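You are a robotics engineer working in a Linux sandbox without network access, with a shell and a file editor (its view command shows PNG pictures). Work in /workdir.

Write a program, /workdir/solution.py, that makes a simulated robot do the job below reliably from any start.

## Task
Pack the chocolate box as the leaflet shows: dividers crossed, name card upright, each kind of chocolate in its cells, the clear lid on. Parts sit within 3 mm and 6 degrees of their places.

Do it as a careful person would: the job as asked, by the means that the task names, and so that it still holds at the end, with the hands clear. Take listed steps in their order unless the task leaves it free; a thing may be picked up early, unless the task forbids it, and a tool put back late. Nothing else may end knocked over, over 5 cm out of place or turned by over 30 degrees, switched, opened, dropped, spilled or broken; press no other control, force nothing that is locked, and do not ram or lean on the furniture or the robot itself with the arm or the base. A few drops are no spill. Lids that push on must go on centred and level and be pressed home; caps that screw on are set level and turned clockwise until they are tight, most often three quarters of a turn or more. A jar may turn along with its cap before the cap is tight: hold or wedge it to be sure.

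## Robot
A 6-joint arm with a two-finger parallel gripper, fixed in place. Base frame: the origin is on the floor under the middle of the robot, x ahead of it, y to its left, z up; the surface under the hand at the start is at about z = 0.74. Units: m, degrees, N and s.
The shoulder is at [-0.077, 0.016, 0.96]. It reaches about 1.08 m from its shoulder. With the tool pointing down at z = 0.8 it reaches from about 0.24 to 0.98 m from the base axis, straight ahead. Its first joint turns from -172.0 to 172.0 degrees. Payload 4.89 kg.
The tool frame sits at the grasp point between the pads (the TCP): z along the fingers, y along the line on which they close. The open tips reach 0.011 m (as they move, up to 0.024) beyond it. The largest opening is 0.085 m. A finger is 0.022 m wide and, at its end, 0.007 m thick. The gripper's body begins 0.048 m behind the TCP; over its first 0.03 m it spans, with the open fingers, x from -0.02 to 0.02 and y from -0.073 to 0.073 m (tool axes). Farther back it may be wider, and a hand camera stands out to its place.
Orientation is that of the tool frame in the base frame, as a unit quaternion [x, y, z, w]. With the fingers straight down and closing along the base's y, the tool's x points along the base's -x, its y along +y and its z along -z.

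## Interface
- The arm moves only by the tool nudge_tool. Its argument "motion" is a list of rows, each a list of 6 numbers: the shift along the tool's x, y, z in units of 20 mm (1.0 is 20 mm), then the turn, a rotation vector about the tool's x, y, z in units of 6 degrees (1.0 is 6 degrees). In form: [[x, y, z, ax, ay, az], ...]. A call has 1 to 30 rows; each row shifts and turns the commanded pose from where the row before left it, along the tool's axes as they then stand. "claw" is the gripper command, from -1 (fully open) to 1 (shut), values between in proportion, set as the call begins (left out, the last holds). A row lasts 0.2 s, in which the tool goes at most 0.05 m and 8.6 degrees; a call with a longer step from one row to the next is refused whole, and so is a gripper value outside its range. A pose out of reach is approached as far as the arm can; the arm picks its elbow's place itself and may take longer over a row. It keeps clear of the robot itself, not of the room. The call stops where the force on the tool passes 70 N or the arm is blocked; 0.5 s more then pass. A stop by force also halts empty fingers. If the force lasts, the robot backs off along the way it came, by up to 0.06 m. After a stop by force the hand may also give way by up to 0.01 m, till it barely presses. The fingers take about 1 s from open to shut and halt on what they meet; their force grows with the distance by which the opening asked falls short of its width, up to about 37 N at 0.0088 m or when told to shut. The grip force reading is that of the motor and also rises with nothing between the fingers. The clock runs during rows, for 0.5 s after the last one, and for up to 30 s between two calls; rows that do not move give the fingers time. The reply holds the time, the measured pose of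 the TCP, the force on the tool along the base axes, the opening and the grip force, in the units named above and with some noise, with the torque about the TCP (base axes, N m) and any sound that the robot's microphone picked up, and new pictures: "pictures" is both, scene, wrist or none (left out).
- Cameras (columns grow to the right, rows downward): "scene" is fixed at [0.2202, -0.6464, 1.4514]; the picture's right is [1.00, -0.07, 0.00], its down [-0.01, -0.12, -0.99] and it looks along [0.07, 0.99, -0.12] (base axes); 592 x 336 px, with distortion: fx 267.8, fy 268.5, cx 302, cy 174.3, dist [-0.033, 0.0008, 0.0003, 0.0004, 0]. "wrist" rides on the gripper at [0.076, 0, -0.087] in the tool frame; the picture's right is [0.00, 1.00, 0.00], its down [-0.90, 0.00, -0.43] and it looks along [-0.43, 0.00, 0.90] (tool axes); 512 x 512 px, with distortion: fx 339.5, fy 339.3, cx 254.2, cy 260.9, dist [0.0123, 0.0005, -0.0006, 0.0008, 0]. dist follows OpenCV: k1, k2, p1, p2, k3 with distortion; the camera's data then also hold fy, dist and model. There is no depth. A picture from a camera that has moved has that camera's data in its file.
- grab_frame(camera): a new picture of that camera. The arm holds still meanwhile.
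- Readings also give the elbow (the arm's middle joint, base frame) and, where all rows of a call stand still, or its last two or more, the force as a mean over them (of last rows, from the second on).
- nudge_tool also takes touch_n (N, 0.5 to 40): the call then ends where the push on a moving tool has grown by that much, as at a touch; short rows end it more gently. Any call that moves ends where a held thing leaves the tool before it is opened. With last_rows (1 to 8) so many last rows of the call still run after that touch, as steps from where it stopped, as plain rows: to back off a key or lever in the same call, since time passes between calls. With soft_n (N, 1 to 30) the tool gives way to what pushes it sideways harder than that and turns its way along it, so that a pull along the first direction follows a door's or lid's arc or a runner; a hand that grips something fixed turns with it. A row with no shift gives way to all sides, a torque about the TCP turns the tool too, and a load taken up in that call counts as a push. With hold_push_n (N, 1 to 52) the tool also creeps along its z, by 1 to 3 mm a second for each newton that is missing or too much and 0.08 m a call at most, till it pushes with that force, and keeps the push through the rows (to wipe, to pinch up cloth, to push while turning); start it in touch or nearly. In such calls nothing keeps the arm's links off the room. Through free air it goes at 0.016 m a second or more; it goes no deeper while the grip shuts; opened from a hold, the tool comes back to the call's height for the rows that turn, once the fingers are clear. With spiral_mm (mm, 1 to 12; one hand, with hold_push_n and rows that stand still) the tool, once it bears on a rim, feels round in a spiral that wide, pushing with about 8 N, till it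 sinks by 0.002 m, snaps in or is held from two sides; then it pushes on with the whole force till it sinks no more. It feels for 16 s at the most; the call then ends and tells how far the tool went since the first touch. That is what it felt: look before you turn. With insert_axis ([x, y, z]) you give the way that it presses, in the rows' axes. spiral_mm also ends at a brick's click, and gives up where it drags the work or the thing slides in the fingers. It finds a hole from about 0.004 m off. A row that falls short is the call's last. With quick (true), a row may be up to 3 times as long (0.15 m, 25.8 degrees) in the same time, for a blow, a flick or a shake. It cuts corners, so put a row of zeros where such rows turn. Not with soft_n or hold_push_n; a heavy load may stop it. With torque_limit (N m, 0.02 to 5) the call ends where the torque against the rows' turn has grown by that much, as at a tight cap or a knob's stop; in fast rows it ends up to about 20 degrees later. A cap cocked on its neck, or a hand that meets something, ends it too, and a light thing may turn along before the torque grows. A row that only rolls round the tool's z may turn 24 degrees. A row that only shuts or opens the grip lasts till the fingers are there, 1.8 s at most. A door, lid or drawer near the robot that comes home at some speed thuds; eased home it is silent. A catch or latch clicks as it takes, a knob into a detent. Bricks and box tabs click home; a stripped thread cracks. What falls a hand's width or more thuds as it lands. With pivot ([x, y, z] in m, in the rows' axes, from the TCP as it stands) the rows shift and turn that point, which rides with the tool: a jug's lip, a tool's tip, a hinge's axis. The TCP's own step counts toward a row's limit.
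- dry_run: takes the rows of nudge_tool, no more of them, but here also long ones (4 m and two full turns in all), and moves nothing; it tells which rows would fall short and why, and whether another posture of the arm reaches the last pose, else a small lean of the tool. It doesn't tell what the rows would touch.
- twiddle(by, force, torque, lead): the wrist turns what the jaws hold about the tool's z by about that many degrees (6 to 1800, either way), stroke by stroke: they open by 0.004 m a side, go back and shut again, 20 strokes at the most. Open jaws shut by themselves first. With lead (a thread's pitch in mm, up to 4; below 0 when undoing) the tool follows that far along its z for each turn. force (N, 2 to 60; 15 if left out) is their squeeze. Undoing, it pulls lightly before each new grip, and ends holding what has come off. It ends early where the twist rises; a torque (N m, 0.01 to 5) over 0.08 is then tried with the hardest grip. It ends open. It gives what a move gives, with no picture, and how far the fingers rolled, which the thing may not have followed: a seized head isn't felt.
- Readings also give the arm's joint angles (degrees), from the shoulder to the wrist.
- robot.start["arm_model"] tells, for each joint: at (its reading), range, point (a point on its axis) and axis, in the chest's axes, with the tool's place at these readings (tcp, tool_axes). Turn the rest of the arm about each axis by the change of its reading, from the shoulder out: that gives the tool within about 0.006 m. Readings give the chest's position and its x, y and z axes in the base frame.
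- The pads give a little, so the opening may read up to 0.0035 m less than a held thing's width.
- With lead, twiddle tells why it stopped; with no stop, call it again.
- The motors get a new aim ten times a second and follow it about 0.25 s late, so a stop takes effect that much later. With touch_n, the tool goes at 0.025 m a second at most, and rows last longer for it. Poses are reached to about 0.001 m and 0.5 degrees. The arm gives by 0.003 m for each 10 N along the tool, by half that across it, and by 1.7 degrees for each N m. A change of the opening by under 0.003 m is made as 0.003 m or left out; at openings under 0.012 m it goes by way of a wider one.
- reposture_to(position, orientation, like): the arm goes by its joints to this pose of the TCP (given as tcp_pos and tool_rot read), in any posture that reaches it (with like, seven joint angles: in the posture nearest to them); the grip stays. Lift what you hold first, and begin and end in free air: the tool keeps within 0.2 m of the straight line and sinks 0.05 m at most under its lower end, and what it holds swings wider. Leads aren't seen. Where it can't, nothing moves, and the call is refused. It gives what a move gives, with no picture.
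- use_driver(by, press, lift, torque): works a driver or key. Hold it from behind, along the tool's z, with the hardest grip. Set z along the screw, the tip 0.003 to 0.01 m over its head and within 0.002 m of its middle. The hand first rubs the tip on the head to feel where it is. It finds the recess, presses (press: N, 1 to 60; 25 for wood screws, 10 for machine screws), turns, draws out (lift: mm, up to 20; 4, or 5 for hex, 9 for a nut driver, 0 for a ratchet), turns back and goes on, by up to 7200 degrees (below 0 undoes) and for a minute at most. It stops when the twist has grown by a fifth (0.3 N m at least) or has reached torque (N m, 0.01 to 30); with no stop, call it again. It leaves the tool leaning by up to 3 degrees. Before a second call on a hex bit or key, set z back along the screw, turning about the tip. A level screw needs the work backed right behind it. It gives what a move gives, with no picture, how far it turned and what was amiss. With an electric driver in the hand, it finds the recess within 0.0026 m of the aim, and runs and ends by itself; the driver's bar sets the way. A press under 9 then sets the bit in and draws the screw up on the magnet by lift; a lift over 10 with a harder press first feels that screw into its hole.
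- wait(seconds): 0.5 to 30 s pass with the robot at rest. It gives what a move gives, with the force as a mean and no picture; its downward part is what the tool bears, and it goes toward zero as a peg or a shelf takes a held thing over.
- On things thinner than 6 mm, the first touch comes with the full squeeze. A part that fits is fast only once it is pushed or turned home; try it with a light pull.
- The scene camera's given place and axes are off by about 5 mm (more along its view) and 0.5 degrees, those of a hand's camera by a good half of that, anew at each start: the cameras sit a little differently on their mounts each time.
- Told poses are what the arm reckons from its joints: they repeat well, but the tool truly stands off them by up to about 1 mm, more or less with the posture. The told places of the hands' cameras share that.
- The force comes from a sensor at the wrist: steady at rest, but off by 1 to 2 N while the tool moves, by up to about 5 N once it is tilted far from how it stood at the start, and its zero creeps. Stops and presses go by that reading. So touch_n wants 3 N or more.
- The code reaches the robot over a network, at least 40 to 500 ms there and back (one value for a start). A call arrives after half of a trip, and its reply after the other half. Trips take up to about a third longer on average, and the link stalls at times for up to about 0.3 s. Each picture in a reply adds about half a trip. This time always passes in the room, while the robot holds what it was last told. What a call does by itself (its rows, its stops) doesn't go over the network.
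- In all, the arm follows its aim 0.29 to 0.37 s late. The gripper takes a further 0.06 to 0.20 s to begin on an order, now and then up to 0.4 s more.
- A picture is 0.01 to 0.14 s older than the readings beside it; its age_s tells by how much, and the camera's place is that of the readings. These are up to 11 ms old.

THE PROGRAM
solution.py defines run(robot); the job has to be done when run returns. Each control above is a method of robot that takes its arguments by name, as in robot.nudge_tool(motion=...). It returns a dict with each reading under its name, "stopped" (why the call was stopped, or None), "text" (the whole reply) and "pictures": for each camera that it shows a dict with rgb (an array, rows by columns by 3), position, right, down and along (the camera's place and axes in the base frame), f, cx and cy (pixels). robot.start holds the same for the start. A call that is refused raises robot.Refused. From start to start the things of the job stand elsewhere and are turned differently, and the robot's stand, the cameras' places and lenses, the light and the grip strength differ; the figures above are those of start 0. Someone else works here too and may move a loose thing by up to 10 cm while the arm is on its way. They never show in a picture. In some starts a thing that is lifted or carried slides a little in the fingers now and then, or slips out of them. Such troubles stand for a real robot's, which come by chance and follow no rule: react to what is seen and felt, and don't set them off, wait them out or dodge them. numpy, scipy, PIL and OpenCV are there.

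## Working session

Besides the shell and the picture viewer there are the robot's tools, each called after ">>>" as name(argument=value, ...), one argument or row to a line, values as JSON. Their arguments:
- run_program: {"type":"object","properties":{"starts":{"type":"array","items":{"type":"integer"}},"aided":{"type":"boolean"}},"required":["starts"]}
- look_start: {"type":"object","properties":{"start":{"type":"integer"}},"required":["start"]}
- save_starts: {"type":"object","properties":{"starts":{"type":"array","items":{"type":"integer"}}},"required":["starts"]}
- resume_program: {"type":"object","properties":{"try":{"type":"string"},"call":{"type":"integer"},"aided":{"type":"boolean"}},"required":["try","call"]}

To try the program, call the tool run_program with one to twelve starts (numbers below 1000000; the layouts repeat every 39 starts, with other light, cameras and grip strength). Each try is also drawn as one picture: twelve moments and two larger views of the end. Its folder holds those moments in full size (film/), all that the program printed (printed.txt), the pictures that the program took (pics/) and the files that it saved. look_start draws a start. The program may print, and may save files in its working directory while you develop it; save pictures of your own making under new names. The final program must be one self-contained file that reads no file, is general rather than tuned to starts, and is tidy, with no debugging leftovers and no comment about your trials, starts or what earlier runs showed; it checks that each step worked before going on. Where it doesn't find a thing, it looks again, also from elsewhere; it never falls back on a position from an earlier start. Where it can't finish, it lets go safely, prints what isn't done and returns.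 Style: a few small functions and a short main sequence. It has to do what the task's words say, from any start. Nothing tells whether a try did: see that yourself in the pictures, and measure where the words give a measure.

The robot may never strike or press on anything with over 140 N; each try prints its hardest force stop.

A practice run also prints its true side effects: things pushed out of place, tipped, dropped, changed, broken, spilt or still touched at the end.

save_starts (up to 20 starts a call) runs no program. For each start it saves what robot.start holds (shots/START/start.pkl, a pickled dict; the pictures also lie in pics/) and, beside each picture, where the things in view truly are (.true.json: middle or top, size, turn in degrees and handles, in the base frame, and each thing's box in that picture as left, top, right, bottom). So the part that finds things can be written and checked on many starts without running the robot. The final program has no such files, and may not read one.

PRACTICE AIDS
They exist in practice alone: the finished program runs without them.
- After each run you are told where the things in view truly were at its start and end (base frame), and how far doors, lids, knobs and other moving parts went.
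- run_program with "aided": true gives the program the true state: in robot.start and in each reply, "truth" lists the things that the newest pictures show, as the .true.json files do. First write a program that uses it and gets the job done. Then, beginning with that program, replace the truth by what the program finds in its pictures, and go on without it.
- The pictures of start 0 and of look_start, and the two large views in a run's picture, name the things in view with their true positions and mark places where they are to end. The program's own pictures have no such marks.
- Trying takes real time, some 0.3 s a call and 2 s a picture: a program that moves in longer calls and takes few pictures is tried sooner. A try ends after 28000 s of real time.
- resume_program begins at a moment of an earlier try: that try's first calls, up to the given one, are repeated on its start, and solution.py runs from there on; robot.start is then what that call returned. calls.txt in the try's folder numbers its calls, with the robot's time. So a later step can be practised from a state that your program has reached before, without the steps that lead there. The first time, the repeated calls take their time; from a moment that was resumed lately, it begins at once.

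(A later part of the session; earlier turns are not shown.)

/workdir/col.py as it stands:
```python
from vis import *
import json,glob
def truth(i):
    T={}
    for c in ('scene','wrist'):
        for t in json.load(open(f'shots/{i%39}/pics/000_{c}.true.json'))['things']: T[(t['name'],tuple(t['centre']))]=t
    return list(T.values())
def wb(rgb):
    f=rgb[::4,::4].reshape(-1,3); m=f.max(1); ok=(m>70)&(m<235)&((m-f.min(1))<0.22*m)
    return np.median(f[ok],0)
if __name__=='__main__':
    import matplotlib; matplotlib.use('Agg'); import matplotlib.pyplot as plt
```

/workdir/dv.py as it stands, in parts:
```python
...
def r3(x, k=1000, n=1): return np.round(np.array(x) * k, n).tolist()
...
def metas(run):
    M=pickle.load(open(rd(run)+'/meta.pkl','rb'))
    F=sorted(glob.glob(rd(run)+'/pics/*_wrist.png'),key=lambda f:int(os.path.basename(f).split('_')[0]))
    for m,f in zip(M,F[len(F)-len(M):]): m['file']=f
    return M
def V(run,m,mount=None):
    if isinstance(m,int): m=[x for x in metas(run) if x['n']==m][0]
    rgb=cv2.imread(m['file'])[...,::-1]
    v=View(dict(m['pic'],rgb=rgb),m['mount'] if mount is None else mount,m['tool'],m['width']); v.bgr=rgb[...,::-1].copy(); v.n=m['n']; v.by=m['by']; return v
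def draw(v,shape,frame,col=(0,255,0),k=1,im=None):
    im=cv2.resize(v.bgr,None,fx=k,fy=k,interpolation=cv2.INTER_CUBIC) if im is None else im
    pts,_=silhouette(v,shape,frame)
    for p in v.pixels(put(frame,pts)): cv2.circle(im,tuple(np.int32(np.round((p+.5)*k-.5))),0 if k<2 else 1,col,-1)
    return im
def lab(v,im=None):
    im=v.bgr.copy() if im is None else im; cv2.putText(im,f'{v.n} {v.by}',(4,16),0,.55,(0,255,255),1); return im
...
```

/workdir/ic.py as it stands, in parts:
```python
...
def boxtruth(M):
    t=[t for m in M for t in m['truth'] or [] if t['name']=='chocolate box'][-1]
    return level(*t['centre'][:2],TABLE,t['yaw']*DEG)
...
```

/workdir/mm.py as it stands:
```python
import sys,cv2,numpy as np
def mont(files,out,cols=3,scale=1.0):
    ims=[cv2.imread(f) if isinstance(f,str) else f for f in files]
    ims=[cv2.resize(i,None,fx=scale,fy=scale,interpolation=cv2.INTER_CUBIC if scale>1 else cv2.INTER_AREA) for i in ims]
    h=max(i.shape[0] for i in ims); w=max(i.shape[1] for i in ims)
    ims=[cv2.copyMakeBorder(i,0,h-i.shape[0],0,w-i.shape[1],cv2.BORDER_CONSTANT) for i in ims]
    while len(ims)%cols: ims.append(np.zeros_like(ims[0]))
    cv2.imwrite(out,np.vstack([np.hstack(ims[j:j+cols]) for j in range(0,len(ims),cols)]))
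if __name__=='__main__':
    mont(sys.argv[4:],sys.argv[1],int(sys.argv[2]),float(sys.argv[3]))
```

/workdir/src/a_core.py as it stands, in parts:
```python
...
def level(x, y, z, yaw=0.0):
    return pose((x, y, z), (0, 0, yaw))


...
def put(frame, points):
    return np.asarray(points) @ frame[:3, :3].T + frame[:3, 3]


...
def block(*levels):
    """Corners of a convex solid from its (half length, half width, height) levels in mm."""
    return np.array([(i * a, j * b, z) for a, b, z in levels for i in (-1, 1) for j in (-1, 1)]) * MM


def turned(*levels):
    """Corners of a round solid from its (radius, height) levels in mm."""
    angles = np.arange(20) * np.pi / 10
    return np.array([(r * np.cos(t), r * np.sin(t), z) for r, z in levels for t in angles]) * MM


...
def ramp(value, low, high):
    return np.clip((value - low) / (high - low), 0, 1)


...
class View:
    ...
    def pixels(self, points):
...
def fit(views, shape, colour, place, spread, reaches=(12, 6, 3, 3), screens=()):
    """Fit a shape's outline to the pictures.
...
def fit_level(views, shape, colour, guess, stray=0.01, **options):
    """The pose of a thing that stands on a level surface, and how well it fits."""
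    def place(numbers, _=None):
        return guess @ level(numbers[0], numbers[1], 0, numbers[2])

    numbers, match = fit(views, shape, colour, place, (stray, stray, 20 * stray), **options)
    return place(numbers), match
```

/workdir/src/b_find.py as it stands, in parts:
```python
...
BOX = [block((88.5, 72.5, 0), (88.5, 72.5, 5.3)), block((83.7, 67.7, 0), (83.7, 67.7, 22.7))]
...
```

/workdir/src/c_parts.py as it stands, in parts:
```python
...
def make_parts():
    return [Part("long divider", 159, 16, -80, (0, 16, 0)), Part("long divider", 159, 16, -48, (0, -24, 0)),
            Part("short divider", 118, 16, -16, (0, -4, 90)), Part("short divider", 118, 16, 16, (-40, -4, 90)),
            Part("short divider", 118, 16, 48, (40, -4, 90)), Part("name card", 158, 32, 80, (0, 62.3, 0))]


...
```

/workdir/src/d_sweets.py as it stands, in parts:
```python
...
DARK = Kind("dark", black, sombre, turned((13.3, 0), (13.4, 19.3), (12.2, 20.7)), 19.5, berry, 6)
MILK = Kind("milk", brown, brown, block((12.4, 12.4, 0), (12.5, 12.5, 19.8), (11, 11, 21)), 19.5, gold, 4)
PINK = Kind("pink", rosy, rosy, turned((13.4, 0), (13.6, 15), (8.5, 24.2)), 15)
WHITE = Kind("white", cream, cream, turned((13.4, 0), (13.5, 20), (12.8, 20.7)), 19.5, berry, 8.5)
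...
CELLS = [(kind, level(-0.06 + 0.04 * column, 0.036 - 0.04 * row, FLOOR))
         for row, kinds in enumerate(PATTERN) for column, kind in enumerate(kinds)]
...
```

>>> resume_program(
  try="013_start97",
  call=525,
  aided=true,
)

```text
start 97: the program ran to its end; ended at 1293 s after 112 calls; force stops 0; side effects: none; picture: runs/015_start97/film.png
truly, at the start (base frame, m): chocolate box middle [0.375, 0.657, 0.751], turned 5.0 degrees; long divider middle [0.213, 0.459, 0.756], turned 23.0 degrees; long divider middle [0.201, 0.489, 0.756], turned 23.0 degrees; short divider middle [0.188, 0.518, 0.756], turned 23.0 degrees; short divider middle [0.176, 0.547, 0.756], turned 23.0 degrees; short divider middle [0.163, 0.577, 0.756], turned 23.0 degrees; name card middle [0.15, 0.606, 0.764], turned 23.0 degrees; dark chocolate middle [0.383, 0.447, 0.754], turned 118.0 degrees; dark chocolate middle [0.554, 0.795, 0.754], turned 60.0 degrees; dark chocolate middle [0.637, 0.801, 0.754], turned -129.0 degrees; milk chocolate middle [0.766, 0.639, 0.751], turned 11.0 degrees; milk chocolate middle [0.604, 0.544, 0.752], turned -167.0 degrees; milk chocolate middle [0.527, 0.688, 0.761], turned -46.0 degrees; milk chocolate middle [0.696, 0.805, 0.751], turned -122.0 degrees; pink chocolate middle [0.416, 0.508, 0.752], turned 77.0 degrees; pink chocolate middle [0.577, 0.485, 0.752], turned 23.0 degrees
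truly, at the end (base frame, m): chocolate box middle [0.376, 0.657, 0.751], turned 5.0 degrees; long divider middle [0.374, 0.674, 0.753], turned 5.0 degrees; long divider middle [0.378, 0.634, 0.753], turned 5.0 degrees; short divider middle [0.376, 0.654, 0.753], turned 95.0 degrees; short divider middle [0.336, 0.65, 0.753], turned 95.0 degrees; short divider middle [0.416, 0.657, 0.753], turned 95.0 degrees; name card middle [0.37, 0.719, 0.761], turned 5.0 degrees; dark chocolate middle [0.357, 0.651, 0.759], turned 104.0 degrees; dark chocolate middle [0.44, 0.619, 0.759], turned 79.0 degrees; dark chocolate middle [0.312, 0.687, 0.759], turned 94.0 degrees; dark chocolate middle [0.396, 0.655, 0.759], turned -166.0 degrees; milk chocolate middle [0.435, 0.659, 0.756], turned 5.0 degrees; milk chocolate middle [0.392, 0.696, 0.756], turned -173.0 degrees; milk chocolate middle [0.317, 0.648, 0.756], turned 6.0 degrees; milk chocolate middle [0.36, 0.613, 0.756], turned -84.0 degrees; pink chocolate middle [0.432, 0.698, 0.757], turned 123.0 degrees
hold [0.0, 0.0, 63.5] yaw 180.00 tilt 180.0
True [370.3, 829.5, 740.0] yaw 0.07 tilt 0.0
None 0.0159
F [0.1, 0.3, 0.1]
inhand [-0.3, -0.5, 0.5] [-0.18, -0.06, -0.06] 0.9955357142857143
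track 0.6818181818181818
inhand [0.3, 0.2, 0.4] [-0.15, -0.37, -0.02] 0.9732142857142857
0.03 [0.5, 0.4, 29.6] [0.1, 1.2, 0.6] False
0.022 [0.7, 0.5, 21.9] [-0.2, 0.3, 0.6] False
0.017 [0.4, -0.4, 16.0] [-0.3, 0.7, 0.7] False
0.012 [0.2, -0.4, 11.2] [0.6, 0.8, 0.0] False
0.008 [0.4, -0.3, 8.0] [0.2, 0.8, 0.1] False
0.004 [0.6, -0.2, 3.3] [-0.3, 0.5, 0.2] False
0.001 [0.3, -0.2, 1.2] [0.1, 0.7, 0.4] False
-0.002 [0.5, 0.0, -0.4] [-0.2, -0.2, 5.1] False
time_s: 1210.4
tcp_pos: [0.3766, 0.6579, 0.8081]
tool_rot: [-0.048, 0.999, -0.002, 0.002]
contact_force: [-3.1, -4.7, 25.6]
mean force: [-2.59, -4.0, 21.88]
wrist_torque: [-0.16, 0.19, 0.0]
width: 0.0159
grasp_force: 37.0
joint angles: [53.8, 43.6, 0.0, 80.2, 123.8, 90.3, 48.4]
elbow: [0.227, 0.2412, 1.268]
joints allow a turn about the tool's z of: [120.0, -220.0]
chest position: [-0.0002, -0.0004, 0.9599]
chest axes: [[1.0, 0.0, 0.0004], [0.0, 1.0, 0.0006], [-0.0004, -0.0006, 1.0]]
[0.8, 0.5, -0.5]
F [0.1, 1.3, -0.8] 0.0159
[('[371.5, 829.5, 740.0] yaw -0.11 tilt 0.0', np.float64(0.99)), ('[371.6, 829.3, 740.0] yaw -0.20 tilt 0.0', np.float64(0.97)), ('[371.6, 829.4, 740.0] yaw -0.15 tilt 0.0', np.float64(0.98))]
hold [0.0, 0.0, 55.6] yaw -90.00 tilt 180.0
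True [371.3, 829.6, 740.0] yaw -0.19 tilt 0.0
None 0.0681
F [-0.1, 0.4, -0.8]
inhand [-0.1, 0.6, 0.6] [0.3, 0.01, -0.04] 0.9423076923076923
track 0.976
inhand [0.0, -2.6, 2.6] [-0.63, 0.07, 0.18] 0.8832807570977917
0.03 [0.7, 0.4, 29.9] [0.2, 0.3, 0.0] False
0.022 [0.6, -0.0, 21.5] [0.5, 0.8, 0.6] False
0.017 [0.5, 0.1, 16.7] [0.2, 0.3, 0.7] False
0.012 [0.7, 0.4, 11.0] [0.0, 0.4, 0.3] False
0.008 [0.9, 0.3, 7.9] [-0.2, 0.4, 0.2] False
0.004 [0.1, -0.2, 3.5] [-0.3, 0.8, 0.0] False
0.001 [-0.2, -0.0, 1.3] [0.0, 1.2, -0.1] False
-0.002 [-0.0, 0.1, -0.3] [0.4, 0.1, 4.7] False
time_s: 1276.2
tcp_pos: [0.3756, 0.6561, 0.8009]
tool_rot: [0.737, -0.676, -0.001, -0.001]
contact_force: [-2.7, -2.2, 24.8]
mean force: [-2.8, -3.17, 21.59]
wrist_torque: [-0.21, 0.16, 0.0]
width: 0.0681
grasp_force: 36.8
joint angles: [53.7, 43.8, 0.0, 81.2, 125.1, 89.9, -41.4]
elbow: [0.2289, 0.2409, 1.2671]
joints allow a turn about the tool's z of: [210.0, -130.0]
chest position: [-0.0002, -0.0005, 0.9599]
chest axes: [[1.0, 0.0, 0.0004], [0.0, 1.0, 0.0006], [-0.0004, -0.0006, 1.0]]
[0.4, 0.5, -0.5]
```

```bash
cd /workdir && head -20 runs/015*/printed.txt; grep look runs/015*/dev.txt | awk '{print $2,$4}' | tr '\n' ' '; python - <<'E'
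from dv import *
M=metas('015_start97'); ns=[m['n'] for m in M][-20:]
mont([lab(V('015_start97',n)) for n in ns],'tmp/m.png',5,.6)
print([ (t['name'] if 'name' in t else t) for t in (M[-1]['truth'] or [])][:40])
E
```

```text
[np.float64(1.0), np.float64(0.9753086419753086), np.float64(1.0), np.float64(0.9754098360655737)]
[('[370.1, 829.7, 740.0] yaw 0.03 tilt 0.0', np.float64(0.99)), ('[370.0, 829.7, 740.0] yaw -0.02 tilt 0.0', np.float64(0.98)), ('[370.0, 829.7, 740.0] yaw 0.01 tilt 0.0', np.float64(0.98))]
hold [0.0, 0.0, 63.5] yaw 180.00 tilt 180.0
True [370.3, 829.5, 740.0] yaw 0.07 tilt 0.0
None 0.0159
F [0.1, 0.3, 0.1]
inhand [-0.3, -0.5, 0.5] [-0.18, -0.06, -0.06] 0.9955357142857143
track 0.6818181818181818
inhand [0.3, 0.2, 0.4] [-0.15, -0.37, -0.02] 0.9732142857142857
0.03 [0.5, 0.4, 29.6] [0.1, 1.2, 0.6] False
0.022 [0.7, 0.5, 21.9] [-0.2, 0.3, 0.6] False
0.017 [0.4, -0.4, 16.0] [-0.3, 0.7, 0.7] False
0.012 [0.2, -0.4, 11.2] [0.6, 0.8, 0.0] False
0.008 [0.4, -0.3, 8.0] [0.2, 0.8, 0.1] False
0.004 [0.6, -0.2, 3.3] [-0.3, 0.5, 0.2] False
0.001 [0.3, -0.2, 1.2] [0.1, 0.7, 0.4] False
-0.002 [0.5, 0.0, -0.4] [-0.2, -0.2, 5.1] False
time_s: 1210.4
tcp_pos: [0.3766, 0.6579, 0.8081]
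tool_rot: [-0.048, 0.999, -0.002, 0.002]
#2 look_about #4 look_about #6 look_about #8 look_about #10 look_about #12 look_at #14 look_at #16 look_at #18 look_at #20 look_at #23 look_at #27 survey #29 survey #31 survey #33 survey #35 survey #37 survey #41 look_at #43 look_at #45 look_at #49 TEST #55 TEST #57 TEST #66 TEST #77 look_at #79 look_at #81 look_at #85 TEST #91 TEST #93 TEST #102 TEST #110 look_at #112 look_at ['chocolate box', 'long divider', 'long divider', 'short divider', 'short divider', 'short divider', 'name card', 'dark chocolate', 'dark chocolate', 'dark chocolate', 'dark chocolate', 'milk chocolate', 'milk chocolate', 'milk chocolate', 'milk chocolate', 'pink chocolate']
```

View /workdir/tmp/m.png

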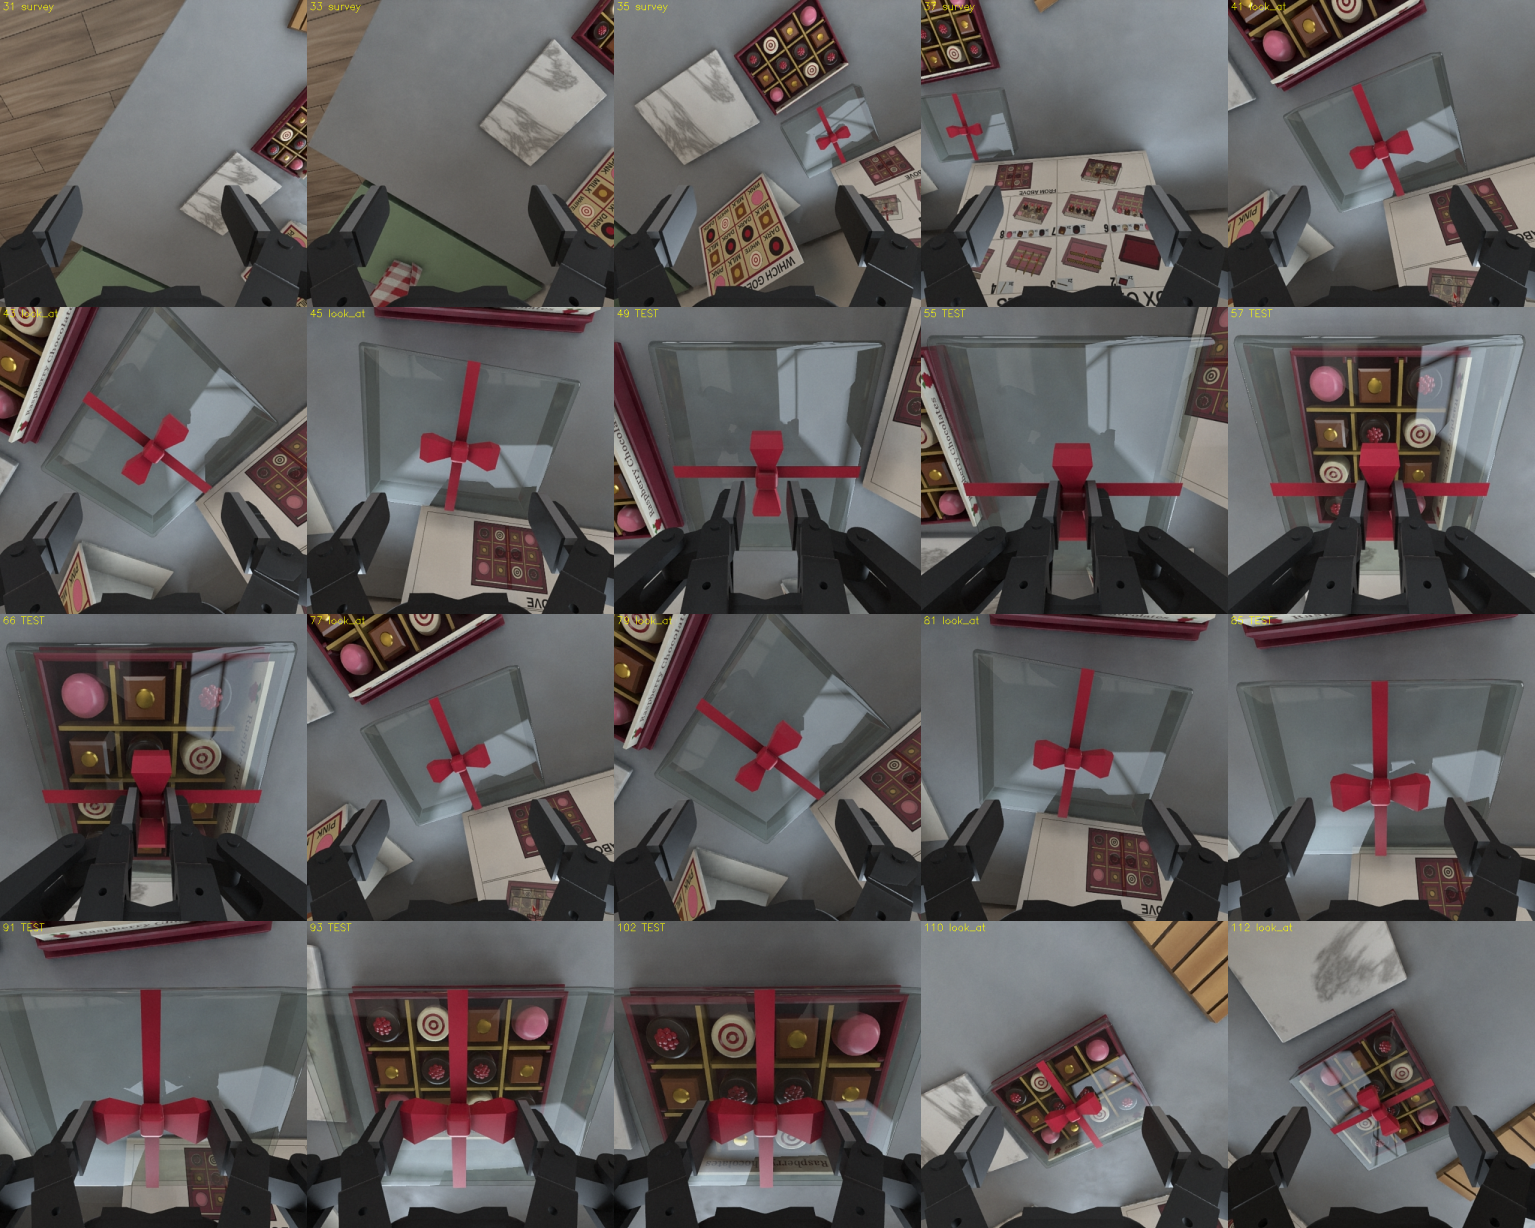

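View /workdir/runs/015_start97/film.png

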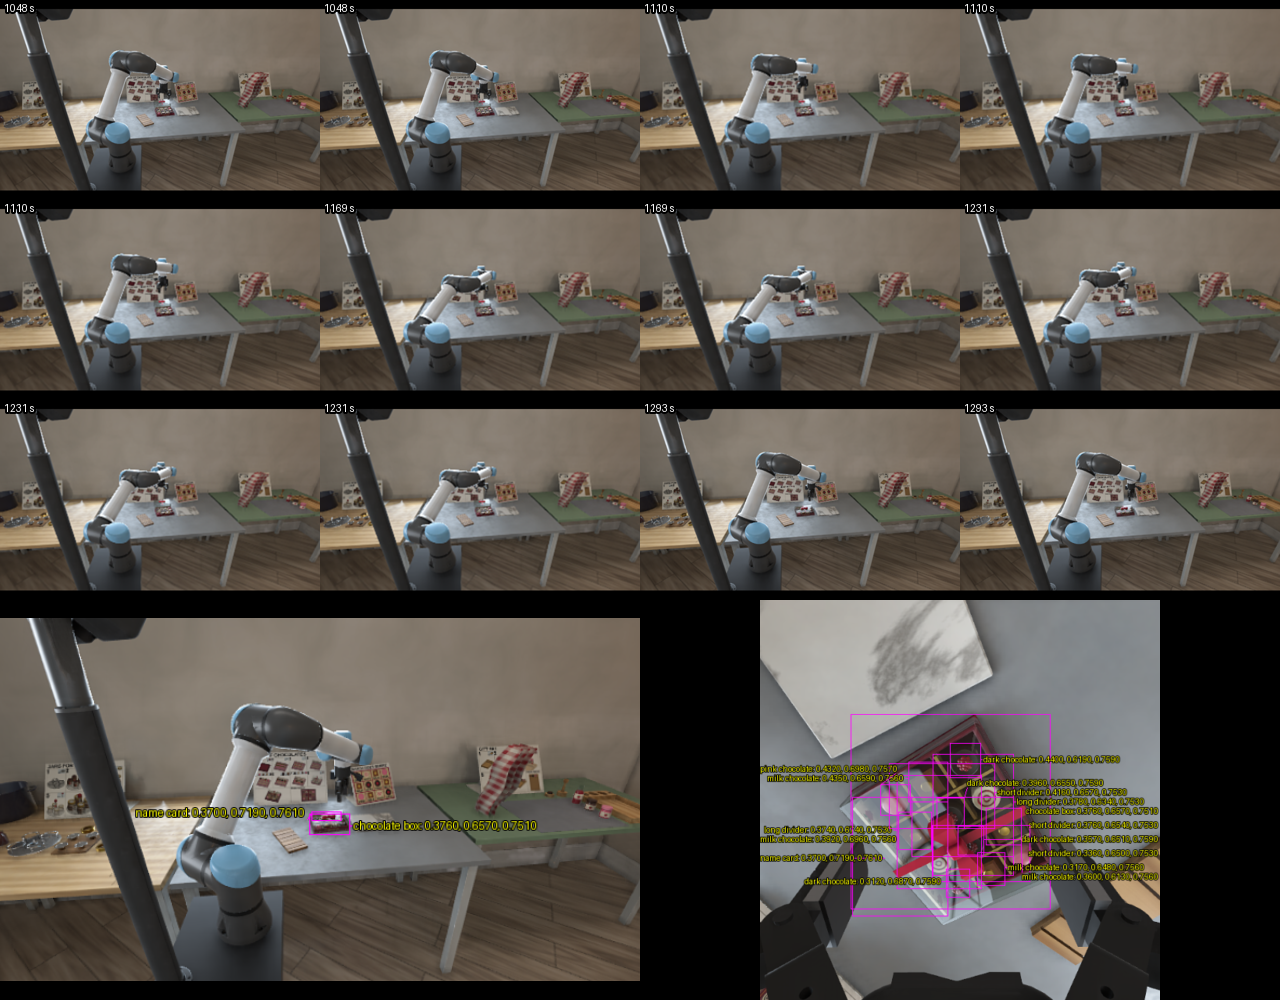

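```bash
cd /workdir
grep -h MISS runs/01[23]*/dev.txt | cut -c1-110 | head -50; grep -h LETGO runs/013*/dev.txt | tr '\n' ' ' | cut -c1-1500; echo; cat ic.py; grep -h "left the" runs/*/dev.txt | cut -c1-400
```

```text
MISS long divider [-0.1, 0.1, -0.3] [-0.05, -0.1, -0.17] [-0.1, 0.1, 0.9]
MISS long divider [0.4, -0.6, 0.0] [-0.0, 0.0, -0.08] [0.3, 0.4, 0.6]
MISS short divider [0.3, 0.6, 0.0] [-0.07, -0.15, 0.21] [-1.1, -0.1, 5.0]
MISS short divider [0.1, 0.1, 0.0] [0.04, -0.11, -0.14] [-1.0, 0.2, 5.8]
MISS short divider [-0.5, -0.3, 7.7] [-0.0, 0.0, -0.18] [0.1, -0.1, 1.1]
MISS name card [0.5, 0.5, -0.2] [0.1, -0.05, -0.14] [-0.6, -0.2, 5.9]
MISS long divider [0.4, 0.5, 0.0] [-0.15, -0.06, -0.05] [0.9, 0.9, 0.2]
MISS long divider [-0.0, 0.8, -0.1] [0.04, 0.11, -0.15] [-0.2, -0.2, 1.0]
MISS short divider [-0.1, 0.8, 0.1] [-0.21, -0.09, -0.45] [-1.0, 0.5, 4.9]
MISS short divider [-0.5, 0.5, -0.1] [-0.3, 0.12, -0.28] [-0.6, -0.2, 5.1]
MISS short divider [-0.1, 0.7, -0.1] [-0.26, 0.02, 0.21] [0.1, 0.4, 0.7]
MISS name card [0.3, 0.7, 0.3] [-0.02, -0.36, 0.18] [0.2, 0.4, 0.7]
MISS long divider [0.6, 0.3, 0.2] [0.0, -0.11, -0.2] [0.1, 0.3, 1.4]
MISS long divider [0.3, 0.4, -0.3] [0.23, -0.11, -0.22] [-0.9, -0.9, 5.3]
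MISS short divider [-0.2, 0.4, -0.2] [0.08, -0.08, -0.27] [0.1, -0.8, 5.2]
MISS short divider [0.6, 0.3, -0.2] [0.07, 0.25, 0.13] [-0.4, -0.5, 4.9]
MISS short divider [0.3, 0.0, -0.2] [0.16, 0.01, -0.02] [-0.3, -0.4, 6.0]
MISS name card [-0.1, 0.6, -0.1] [-0.23, -0.01, 0.0] [-0.6, -0.2, 4.9]
MISS long divider [-0.1, -0.0, -0.2] [0.23, -0.1, -0.24] [-1.0, -0.7, 4.8]
MISS long divider [-0.2, 0.0, -0.2] [0.11, 0.01, 0.14] [-0.7, -0.6, 4.4]
MISS short divider [0.2, -0.3, 0.0] [-0.16, -0.01, 0.16] [-0.2, -1.1, 4.5]
MISS short divider [0.1, -0.5, -0.0] [0.32, 0.02, 0.14] [-0.4, -0.2, 4.3]
MISS short divider [-0.1, 0.6, 0.1] [0.01, -0.16, 0.01] [-0.4, -1.3, 3.6]
MISS name card [0.3, 0.2, 0.1] [-0.12, 0.11, -0.13] [-0.2, 0.0, 4.5]
MISS long divider [0.3, -0.0, -0.5] [-0.05, -0.1, -0.08] [-1.2, -0.3, 5.5]
MISS long divider [0.7, -0.0, -0.0] [-0.15, -0.06, -0.09] [-0.1, 0.0, 0.7]
MISS short divider [0.2, -0.2, -0.6] [0.04, -0.11, 0.22] [-1.6, -0.4, 5.0]
MISS short divider [-0.0, 0.2, -0.1] [-0.15, 0.07, -0.02] [-0.1, 0.3, 0.5]
MISS short divider [0.3, -0.1, 0.2] [0.02, 0.25, 0.05] [0.2, 0.1, 0.6]
MISS name card [-0.1, -0.1, -0.3] [0.06, -0.15, 0.28] [0.0, 0.5, 1.0]
MISS long divider [0.3, 0.8, 15.5] [-0.19, -0.17, -0.23] [-0.1, 0.7, 1.0]
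MISS long divider [0.6, 0.6, -0.4] [-0.15, -0.06, -0.13] [-0.6, 0.6, 1.3]
MISS short divider [0.0, 0.7, 0.3] [0.15, -0.06, -0.0] [0.1, 0.7, 0.9]
MISS short divider [-0.1, 0.5, -0.1] [0.11, 0.04, -0.27] [0.0, 1.0, 1.5]
MISS short divider [-0.5, -0.0, 0.1] [-0.15, 0.06, -0.11] [-0.1, 0.3, 1.5]
MISS name card [0.3, 0.7, 0.2] [0.26, 0.02, -0.02] [-0.7, 0.6, 4.7]
MISS long divider [0.3, 0.3, -0.4] [-0.11, -0.23, -0.32] [-0.3, -0.8, 6.4]
MISS long divider [-0.0, 0.9, -0.2] [-0.12, 0.22, -0.26] [0.3, 0.3, 0.7]
MISS short divider [0.3, 0.4, -0.4] [0.08, -0.08, -0.41] [-0.4, -0.3, 4.8]
MISS short divider [0.2, -0.1, -0.1] [0.24, 0.09, -0.3] [-0.4, 0.0, 5.0]
MISS short divider [-0.2, 0.5, -0.0] [0.32, 0.01, 0.05] [-0.5, -0.5, 4.3]
MISS name card [-0.2, 0.4, -0.3] [-0.23, 0.1, -0.22] [-0.3, -0.6, 5.5]
MISS long divider [-0.2, 0.5, -0.2] [0.11, 0.01, -0.3] [-0.3, -0.7, 4.5]
MISS long divider [0.1, 0.3, -0.2] [0.22, 0.13, 0.05] [0.2, -0.4, 4.3]
MISS short divider [-0.4, 0.3, 0.0] [0.25, -0.07, -0.1] [-0.6, -0.3, 4.0]
MISS short divider [0.2, 0.2, 0.2] [0.16, 0.01, 0.18] [0.0, 0.7, 1.3]
MISS short divider [0.3, -0.0, -0.1] [0.01, -0.16, 0.08] [-0.3, -0.5, 4.2]
MISS name card [0.2, -0.3, 0.0] [-0.11, -0.01, 0.17] [-1.0, -0.6, 3.5]
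LETGO 0.4 [-0.5, -0.1] LETGO -0.6 [0.1, -0.6] LETGO -0.4 [-0.1, -0.2] LETGO -0.5 [-0.2, -0.4] LETGO -0.8 [-0.5, -0.2] LETGO -0.5 [0.4, -0.7] LETGO 2.7 [-0.3, -0.6] LETGO 0.2 [0.9, -0.1] LETGO -0.4 [0.5, 0.2] LETGO 5.2 [-0.1, 0.1] LETGO -0.3 [0.6, -0.1] LETGO 3.0 [-0.3, -0.5] LETGO -0.8 [-0.2, 0.2] LETGO 0.3 [0.4, 0.3] LETGO -0.1 [0.1, -0.2] LETGO -0.3 [-0.1, -0.4] LETGO 9.8 [0.1, -0.3] LETGO -0.3 [-0.6, -0.1] LETGO -0.1 [0.2, -0.0] LETGO 20.0 [0.6, 0.5] LETGO 15.4 [-0.1, -0.0] LETGO -0.4 [0.5, 0.8] LETGO 0.2 [0.5, 0.3] LETGO -0.3 [0.3, -0.4] LETGO 0.1 [0.2, -0.4] LETGO 1.6 [0.5, 0.3] LETGO 2.7 [1.0, -0.3] LETGO 0.8 [0.4, -0.3] LETGO -0.5 [0.3, 0.3] LETGO 0.2 [0.0, 0.3] LETGO 0.2 [-0.5, -0.2] LETGO -0.4 [0.1, -0.0] LETGO 16.2 [0.3, -0.5] LETGO 2.2 [0.2, 0.2] LETGO 2.3 [-0.0, -0.9] LETGO -0.4 [0.6, 0.1] LETGO -0.6 [0.3, 0.7] LETGO -0.4 [0.2, 0.5] LETGO -0.1 [-0.1, -0.0] LETGO 3.7 [0.4, 0.5] LETGO -0.2 [-0.5, 0.1] LETGO 5.7 [0.2, -0.2] LETGO 0.1 [-0.0, 0.4] LETGO -0.4 [0.4, -0.4] LETGO -0.9 [0.6, -0.5] LETGO -0.4 [0.2, -0.1] LETGO -0.2 [0.4, 0.2] LETGO -0.4 [-0.3, 0.3] LETGO -0.8 [0.2, 1.0] LETGO 2.2 [-0.1, 0.5] LETGO 0.9 [-0.2, 0.3] LETGO -0.1 [-0.2, -0.4] LETGO 0.1 [-0.2, -0.0] 

from dv import *
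def boxtruth(M):
    t=[t for m in M for t in m['truth'] or [] if t['name']=='chocolate box'][-1]
    return level(*t['centre'][:2],TABLE,t['yaw']*DEG)
def placed(run):
    """(kind, cell, view before, view after, box pose, truth)"""
    import re
    L=open(rd(run)+'/dev.txt').read().splitlines(); M={m['n']:m for m in metas(run)}; out=[]; ns=[]
    for l in L:
        if 'look #' in l: ns.append(int(re.search(r'#(\d+)',l).group(1)))
        if l.startswith(' in_cell'):
            g=re.search(r'(dark|milk|pink|white), \[([-\d.]+), ([-\d.]+)',l); k={k.name:k for k in KINDS}[g.group(1)]
            cell=level(float(g.group(2))*MM,float(g.group(3))*MM,FLOOR); B=boxtruth(M.values())
            T=[t for m in M.values() if m['n']>=ns[-1] for t in m['truth'] or [] if t['name']==k.name+' chocolate' and norm(np.array(t['centre'][:2])-(B@cell)[:2,3])<.012]
            out.append((k,cell,V(run,M[ns[-2]]),V(run,M[ns[-1]]),B,T[-1] if T else None))
    return out
   #97 nudge_tool {} tcp [0.6842, 0.2382, 0.8797] F [-0.4, 0.0, 0.2] w 0.0 g 27.6 STOP stopped in row 10: the held thing left the tool; the commanded pose is now the measured one []
 insert TROUBLE stopped in row 10: the held thing left the tool; the commanded pose is now the measured one
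   #397 nudge_tool {'pictures': 'wrist'} tcp [0.7597, 0.6376, 0.8063] F [0.6, 0.8, -0.5] w 0.0 g 29.2 STOP stopped in row 1: the held thing left the tool; the commanded pose is now the measured one []
```

```bash
cd /workdir && python - <<'E'
from dv import *
ims=[]
M=metas('013_start137')
ns=[m['n'] for m in M if m['by'] in('insert','take_part')]
print(ns)
mont([lab(V('013_start137',n)) for n in ns[:5]+ns[10:15]+ns[25:30]],'tmp/m.png',5,.62)
E
```

```text
[39, 41, 47, 49, 52, 63, 65, 71, 73, 76, 87, 89, 95, 97, 100, 111, 113, 119, 121, 124, 135, 137, 143, 145, 148, 159, 161, 167, 169, 172]
```

View /workdir/tmp/m.png

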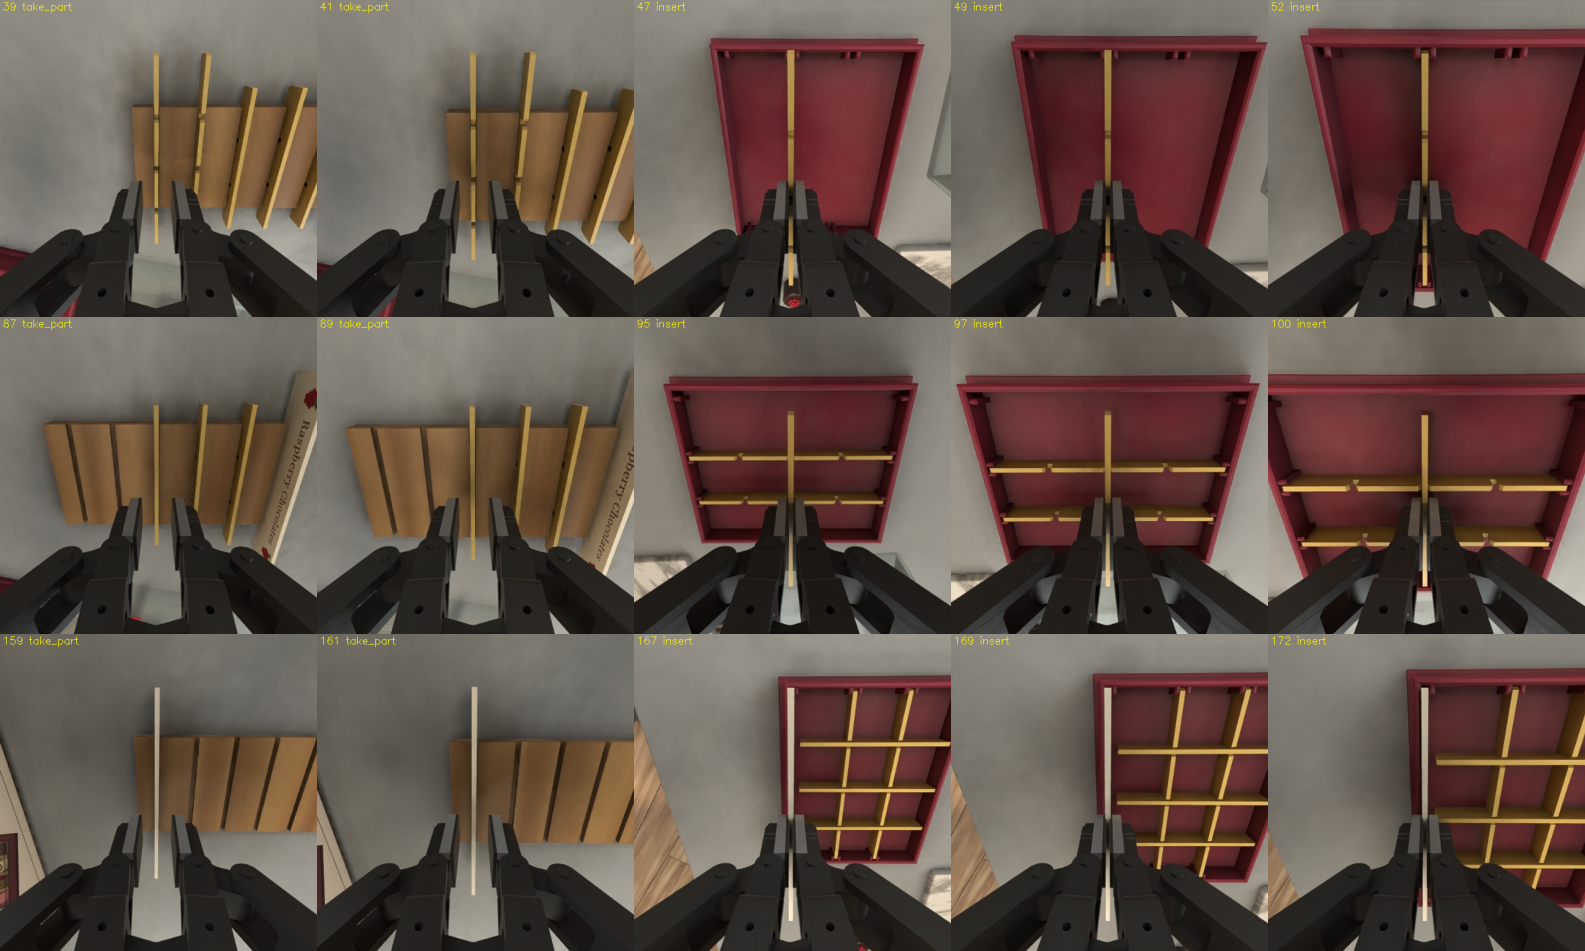

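```bash
cd /workdir && cat > t12.py <<'E'
from dv import *
from ic import *
def creamy(red,yellow,light): return ramp(light-red,-.75,-.35)*ramp(red,.34,.2)
TOP={DARK:([turned((7,21),(6.5,24),(3,27))],berry),MILK:([turned((5,21.5),(4.5,23.5))],gold),WHITE:([turned((8.7,20.9),(8.7,21))],berry),PINK:([turned((13.6,14),(13.6,15),(8.5,24.2))],rosy)}
run='015_start97'; M=metas(run); B=boxtruth(M); mount=M[20]['mount']
T=[t for m in M[:18] for t in m['truth'] or []]
ims=[]
for n in (14,16,18,20,23,35):
    v=V(run,n,mount); box,m=fit_level([v],BOX,crimson,B,.003,reaches=(6,3,3),screens=[put(make_parts()[-1].place,block((81,3,10),(81,5,34)))])
    im=cv2.resize(v.bgr,None,fx=2,fy=2,interpolation=cv2.INTER_CUBIC); row=[]
    for k,c in CELLS:
        sh,col=TOP[k]
        nums,m=fit([v],sh,col,lambda n,_: box@c@level(*n,0),(.006,.006),(8,4,3))
        t=[t for t in T if t['name'].startswith(k.name) and norm(np.array(t['centre'][:2])-(B@c)[:2,3])<.01]
        row.append(f"{k.name[0]}{r3(nums)}{m:.1f}")
        draw(v,sh,box@c@level(*nums,0),k=2,im=im)
    print(n,' '.join(row)); c=np.int32(v.pixels(box[:3,3])*2); c=np.clip(c,300,1024-300); ims.append(im[c[1]-300:c[1]+300,c[0]-300:c[0]+300])
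print([r3(put(inv(B@c),t[-1]['centre'])[:2]) if t else None for k,c in CELLS for t in [[t for t in T if t['name'].startswith(k.name) and norm(np.array(t['centre'][:2])-(B@c)[:2,3])<.01]]])
mont(ims,'tmp/m.png',3,.85)
E
python t12.py
```

```text
14 d[-0.7, -0.1]0.9 w[-0.3, -0.6]1.0 m[-0.3, 1.0]0.9 p[0.8, -0.4]0.8 m[0.1, 0.4]0.9 d[0.6, -0.1]1.0 d[-0.3, 0.0]1.0 m[-0.4, 0.6]0.9 p[-0.1, 0.6]1.0 m[0.2, 1.2]0.9 w[0.1, -0.7]1.0 d[0.7, -0.2]1.0
16 d[-0.4, 0.0]0.8 w[-0.5, -0.6]1.0 m[0.4, 0.8]0.8 p[0.8, -0.6]0.8 m[0.4, -0.2]0.7 d[0.4, -0.6]0.9 d[0.1, -0.3]1.0 m[-0.4, 0.3]1.0 p[-0.1, 0.2]1.0 m[0.3, 0.6]0.7 w[0.1, -0.8]1.0 d[0.0, 0.0]0.0
18 d[0.0, 0.0]0.0 w[-1.2, -1.0]0.8 m[-0.6, 1.3]0.8 p[0.0, 0.1]0.8 m[0.0, 0.0]0.0 d[-0.0, -0.9]0.8 d[-0.9, -0.8]0.9 m[-1.2, 0.9]1.0 p[-0.8, 0.5]0.8 m[-0.5, 1.4]0.8 w[0.1, -0.7]1.0 d[0.3, -0.5]0.8
20 d[-0.9, -0.2]1.0 w[-0.5, -0.9]1.0 m[-0.3, 1.6]0.9 p[0.2, -0.3]0.8 m[-0.5, 0.0]0.9 d[-0.1, 0.1]0.9 d[-0.5, 0.1]1.0 m[-0.9, 0.5]0.8 p[-0.7, 0.7]0.9 m[-0.4, 1.4]0.9 w[0.0, -0.8]1.0 d[0.3, 0.0]1.0
23 d[-0.9, -0.8]1.0 w[-0.5, -0.8]0.9 m[0.1, 0.2]0.8 p[0.5, -1.0]0.6 m[-0.2, -0.5]0.8 d[0.3, -0.7]1.0 d[-0.1, -0.4]0.9 m[-0.8, -0.1]1.0 p[-0.6, -0.4]0.9 m[-0.2, 0.1]0.9 w[0.1, -0.9]1.0 d[0.2, -0.4]0.9
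35 d[-1.1, -0.2]1.0 w[-1.4, 0.4]0.5 m[0.0, 0.0]0.0 p[-0.4, -1.4]1.0 m[0.0, 0.0]0.0 d[-0.3, 0.0]1.0 d[-0.7, 0.4]0.9 m[0.0, 0.0]0.0 p[-0.1, 0.6]0.8 m[0.0, 0.0]0.0 w[-0.6, -0.3]0.5 d[0.0, 0.1]1.0
[[-1.1, -0.5], [-2.0, -0.9], [-0.7, 0.5], [-0.7, -1.0], [-0.6, -0.7], [-0.4, -0.2], [-1.3, -0.6], [-1.1, -0.1], [-1.1, 0.2], [-0.9, 0.7], [-0.8, -0.8], [-0.6, -0.3]]
```

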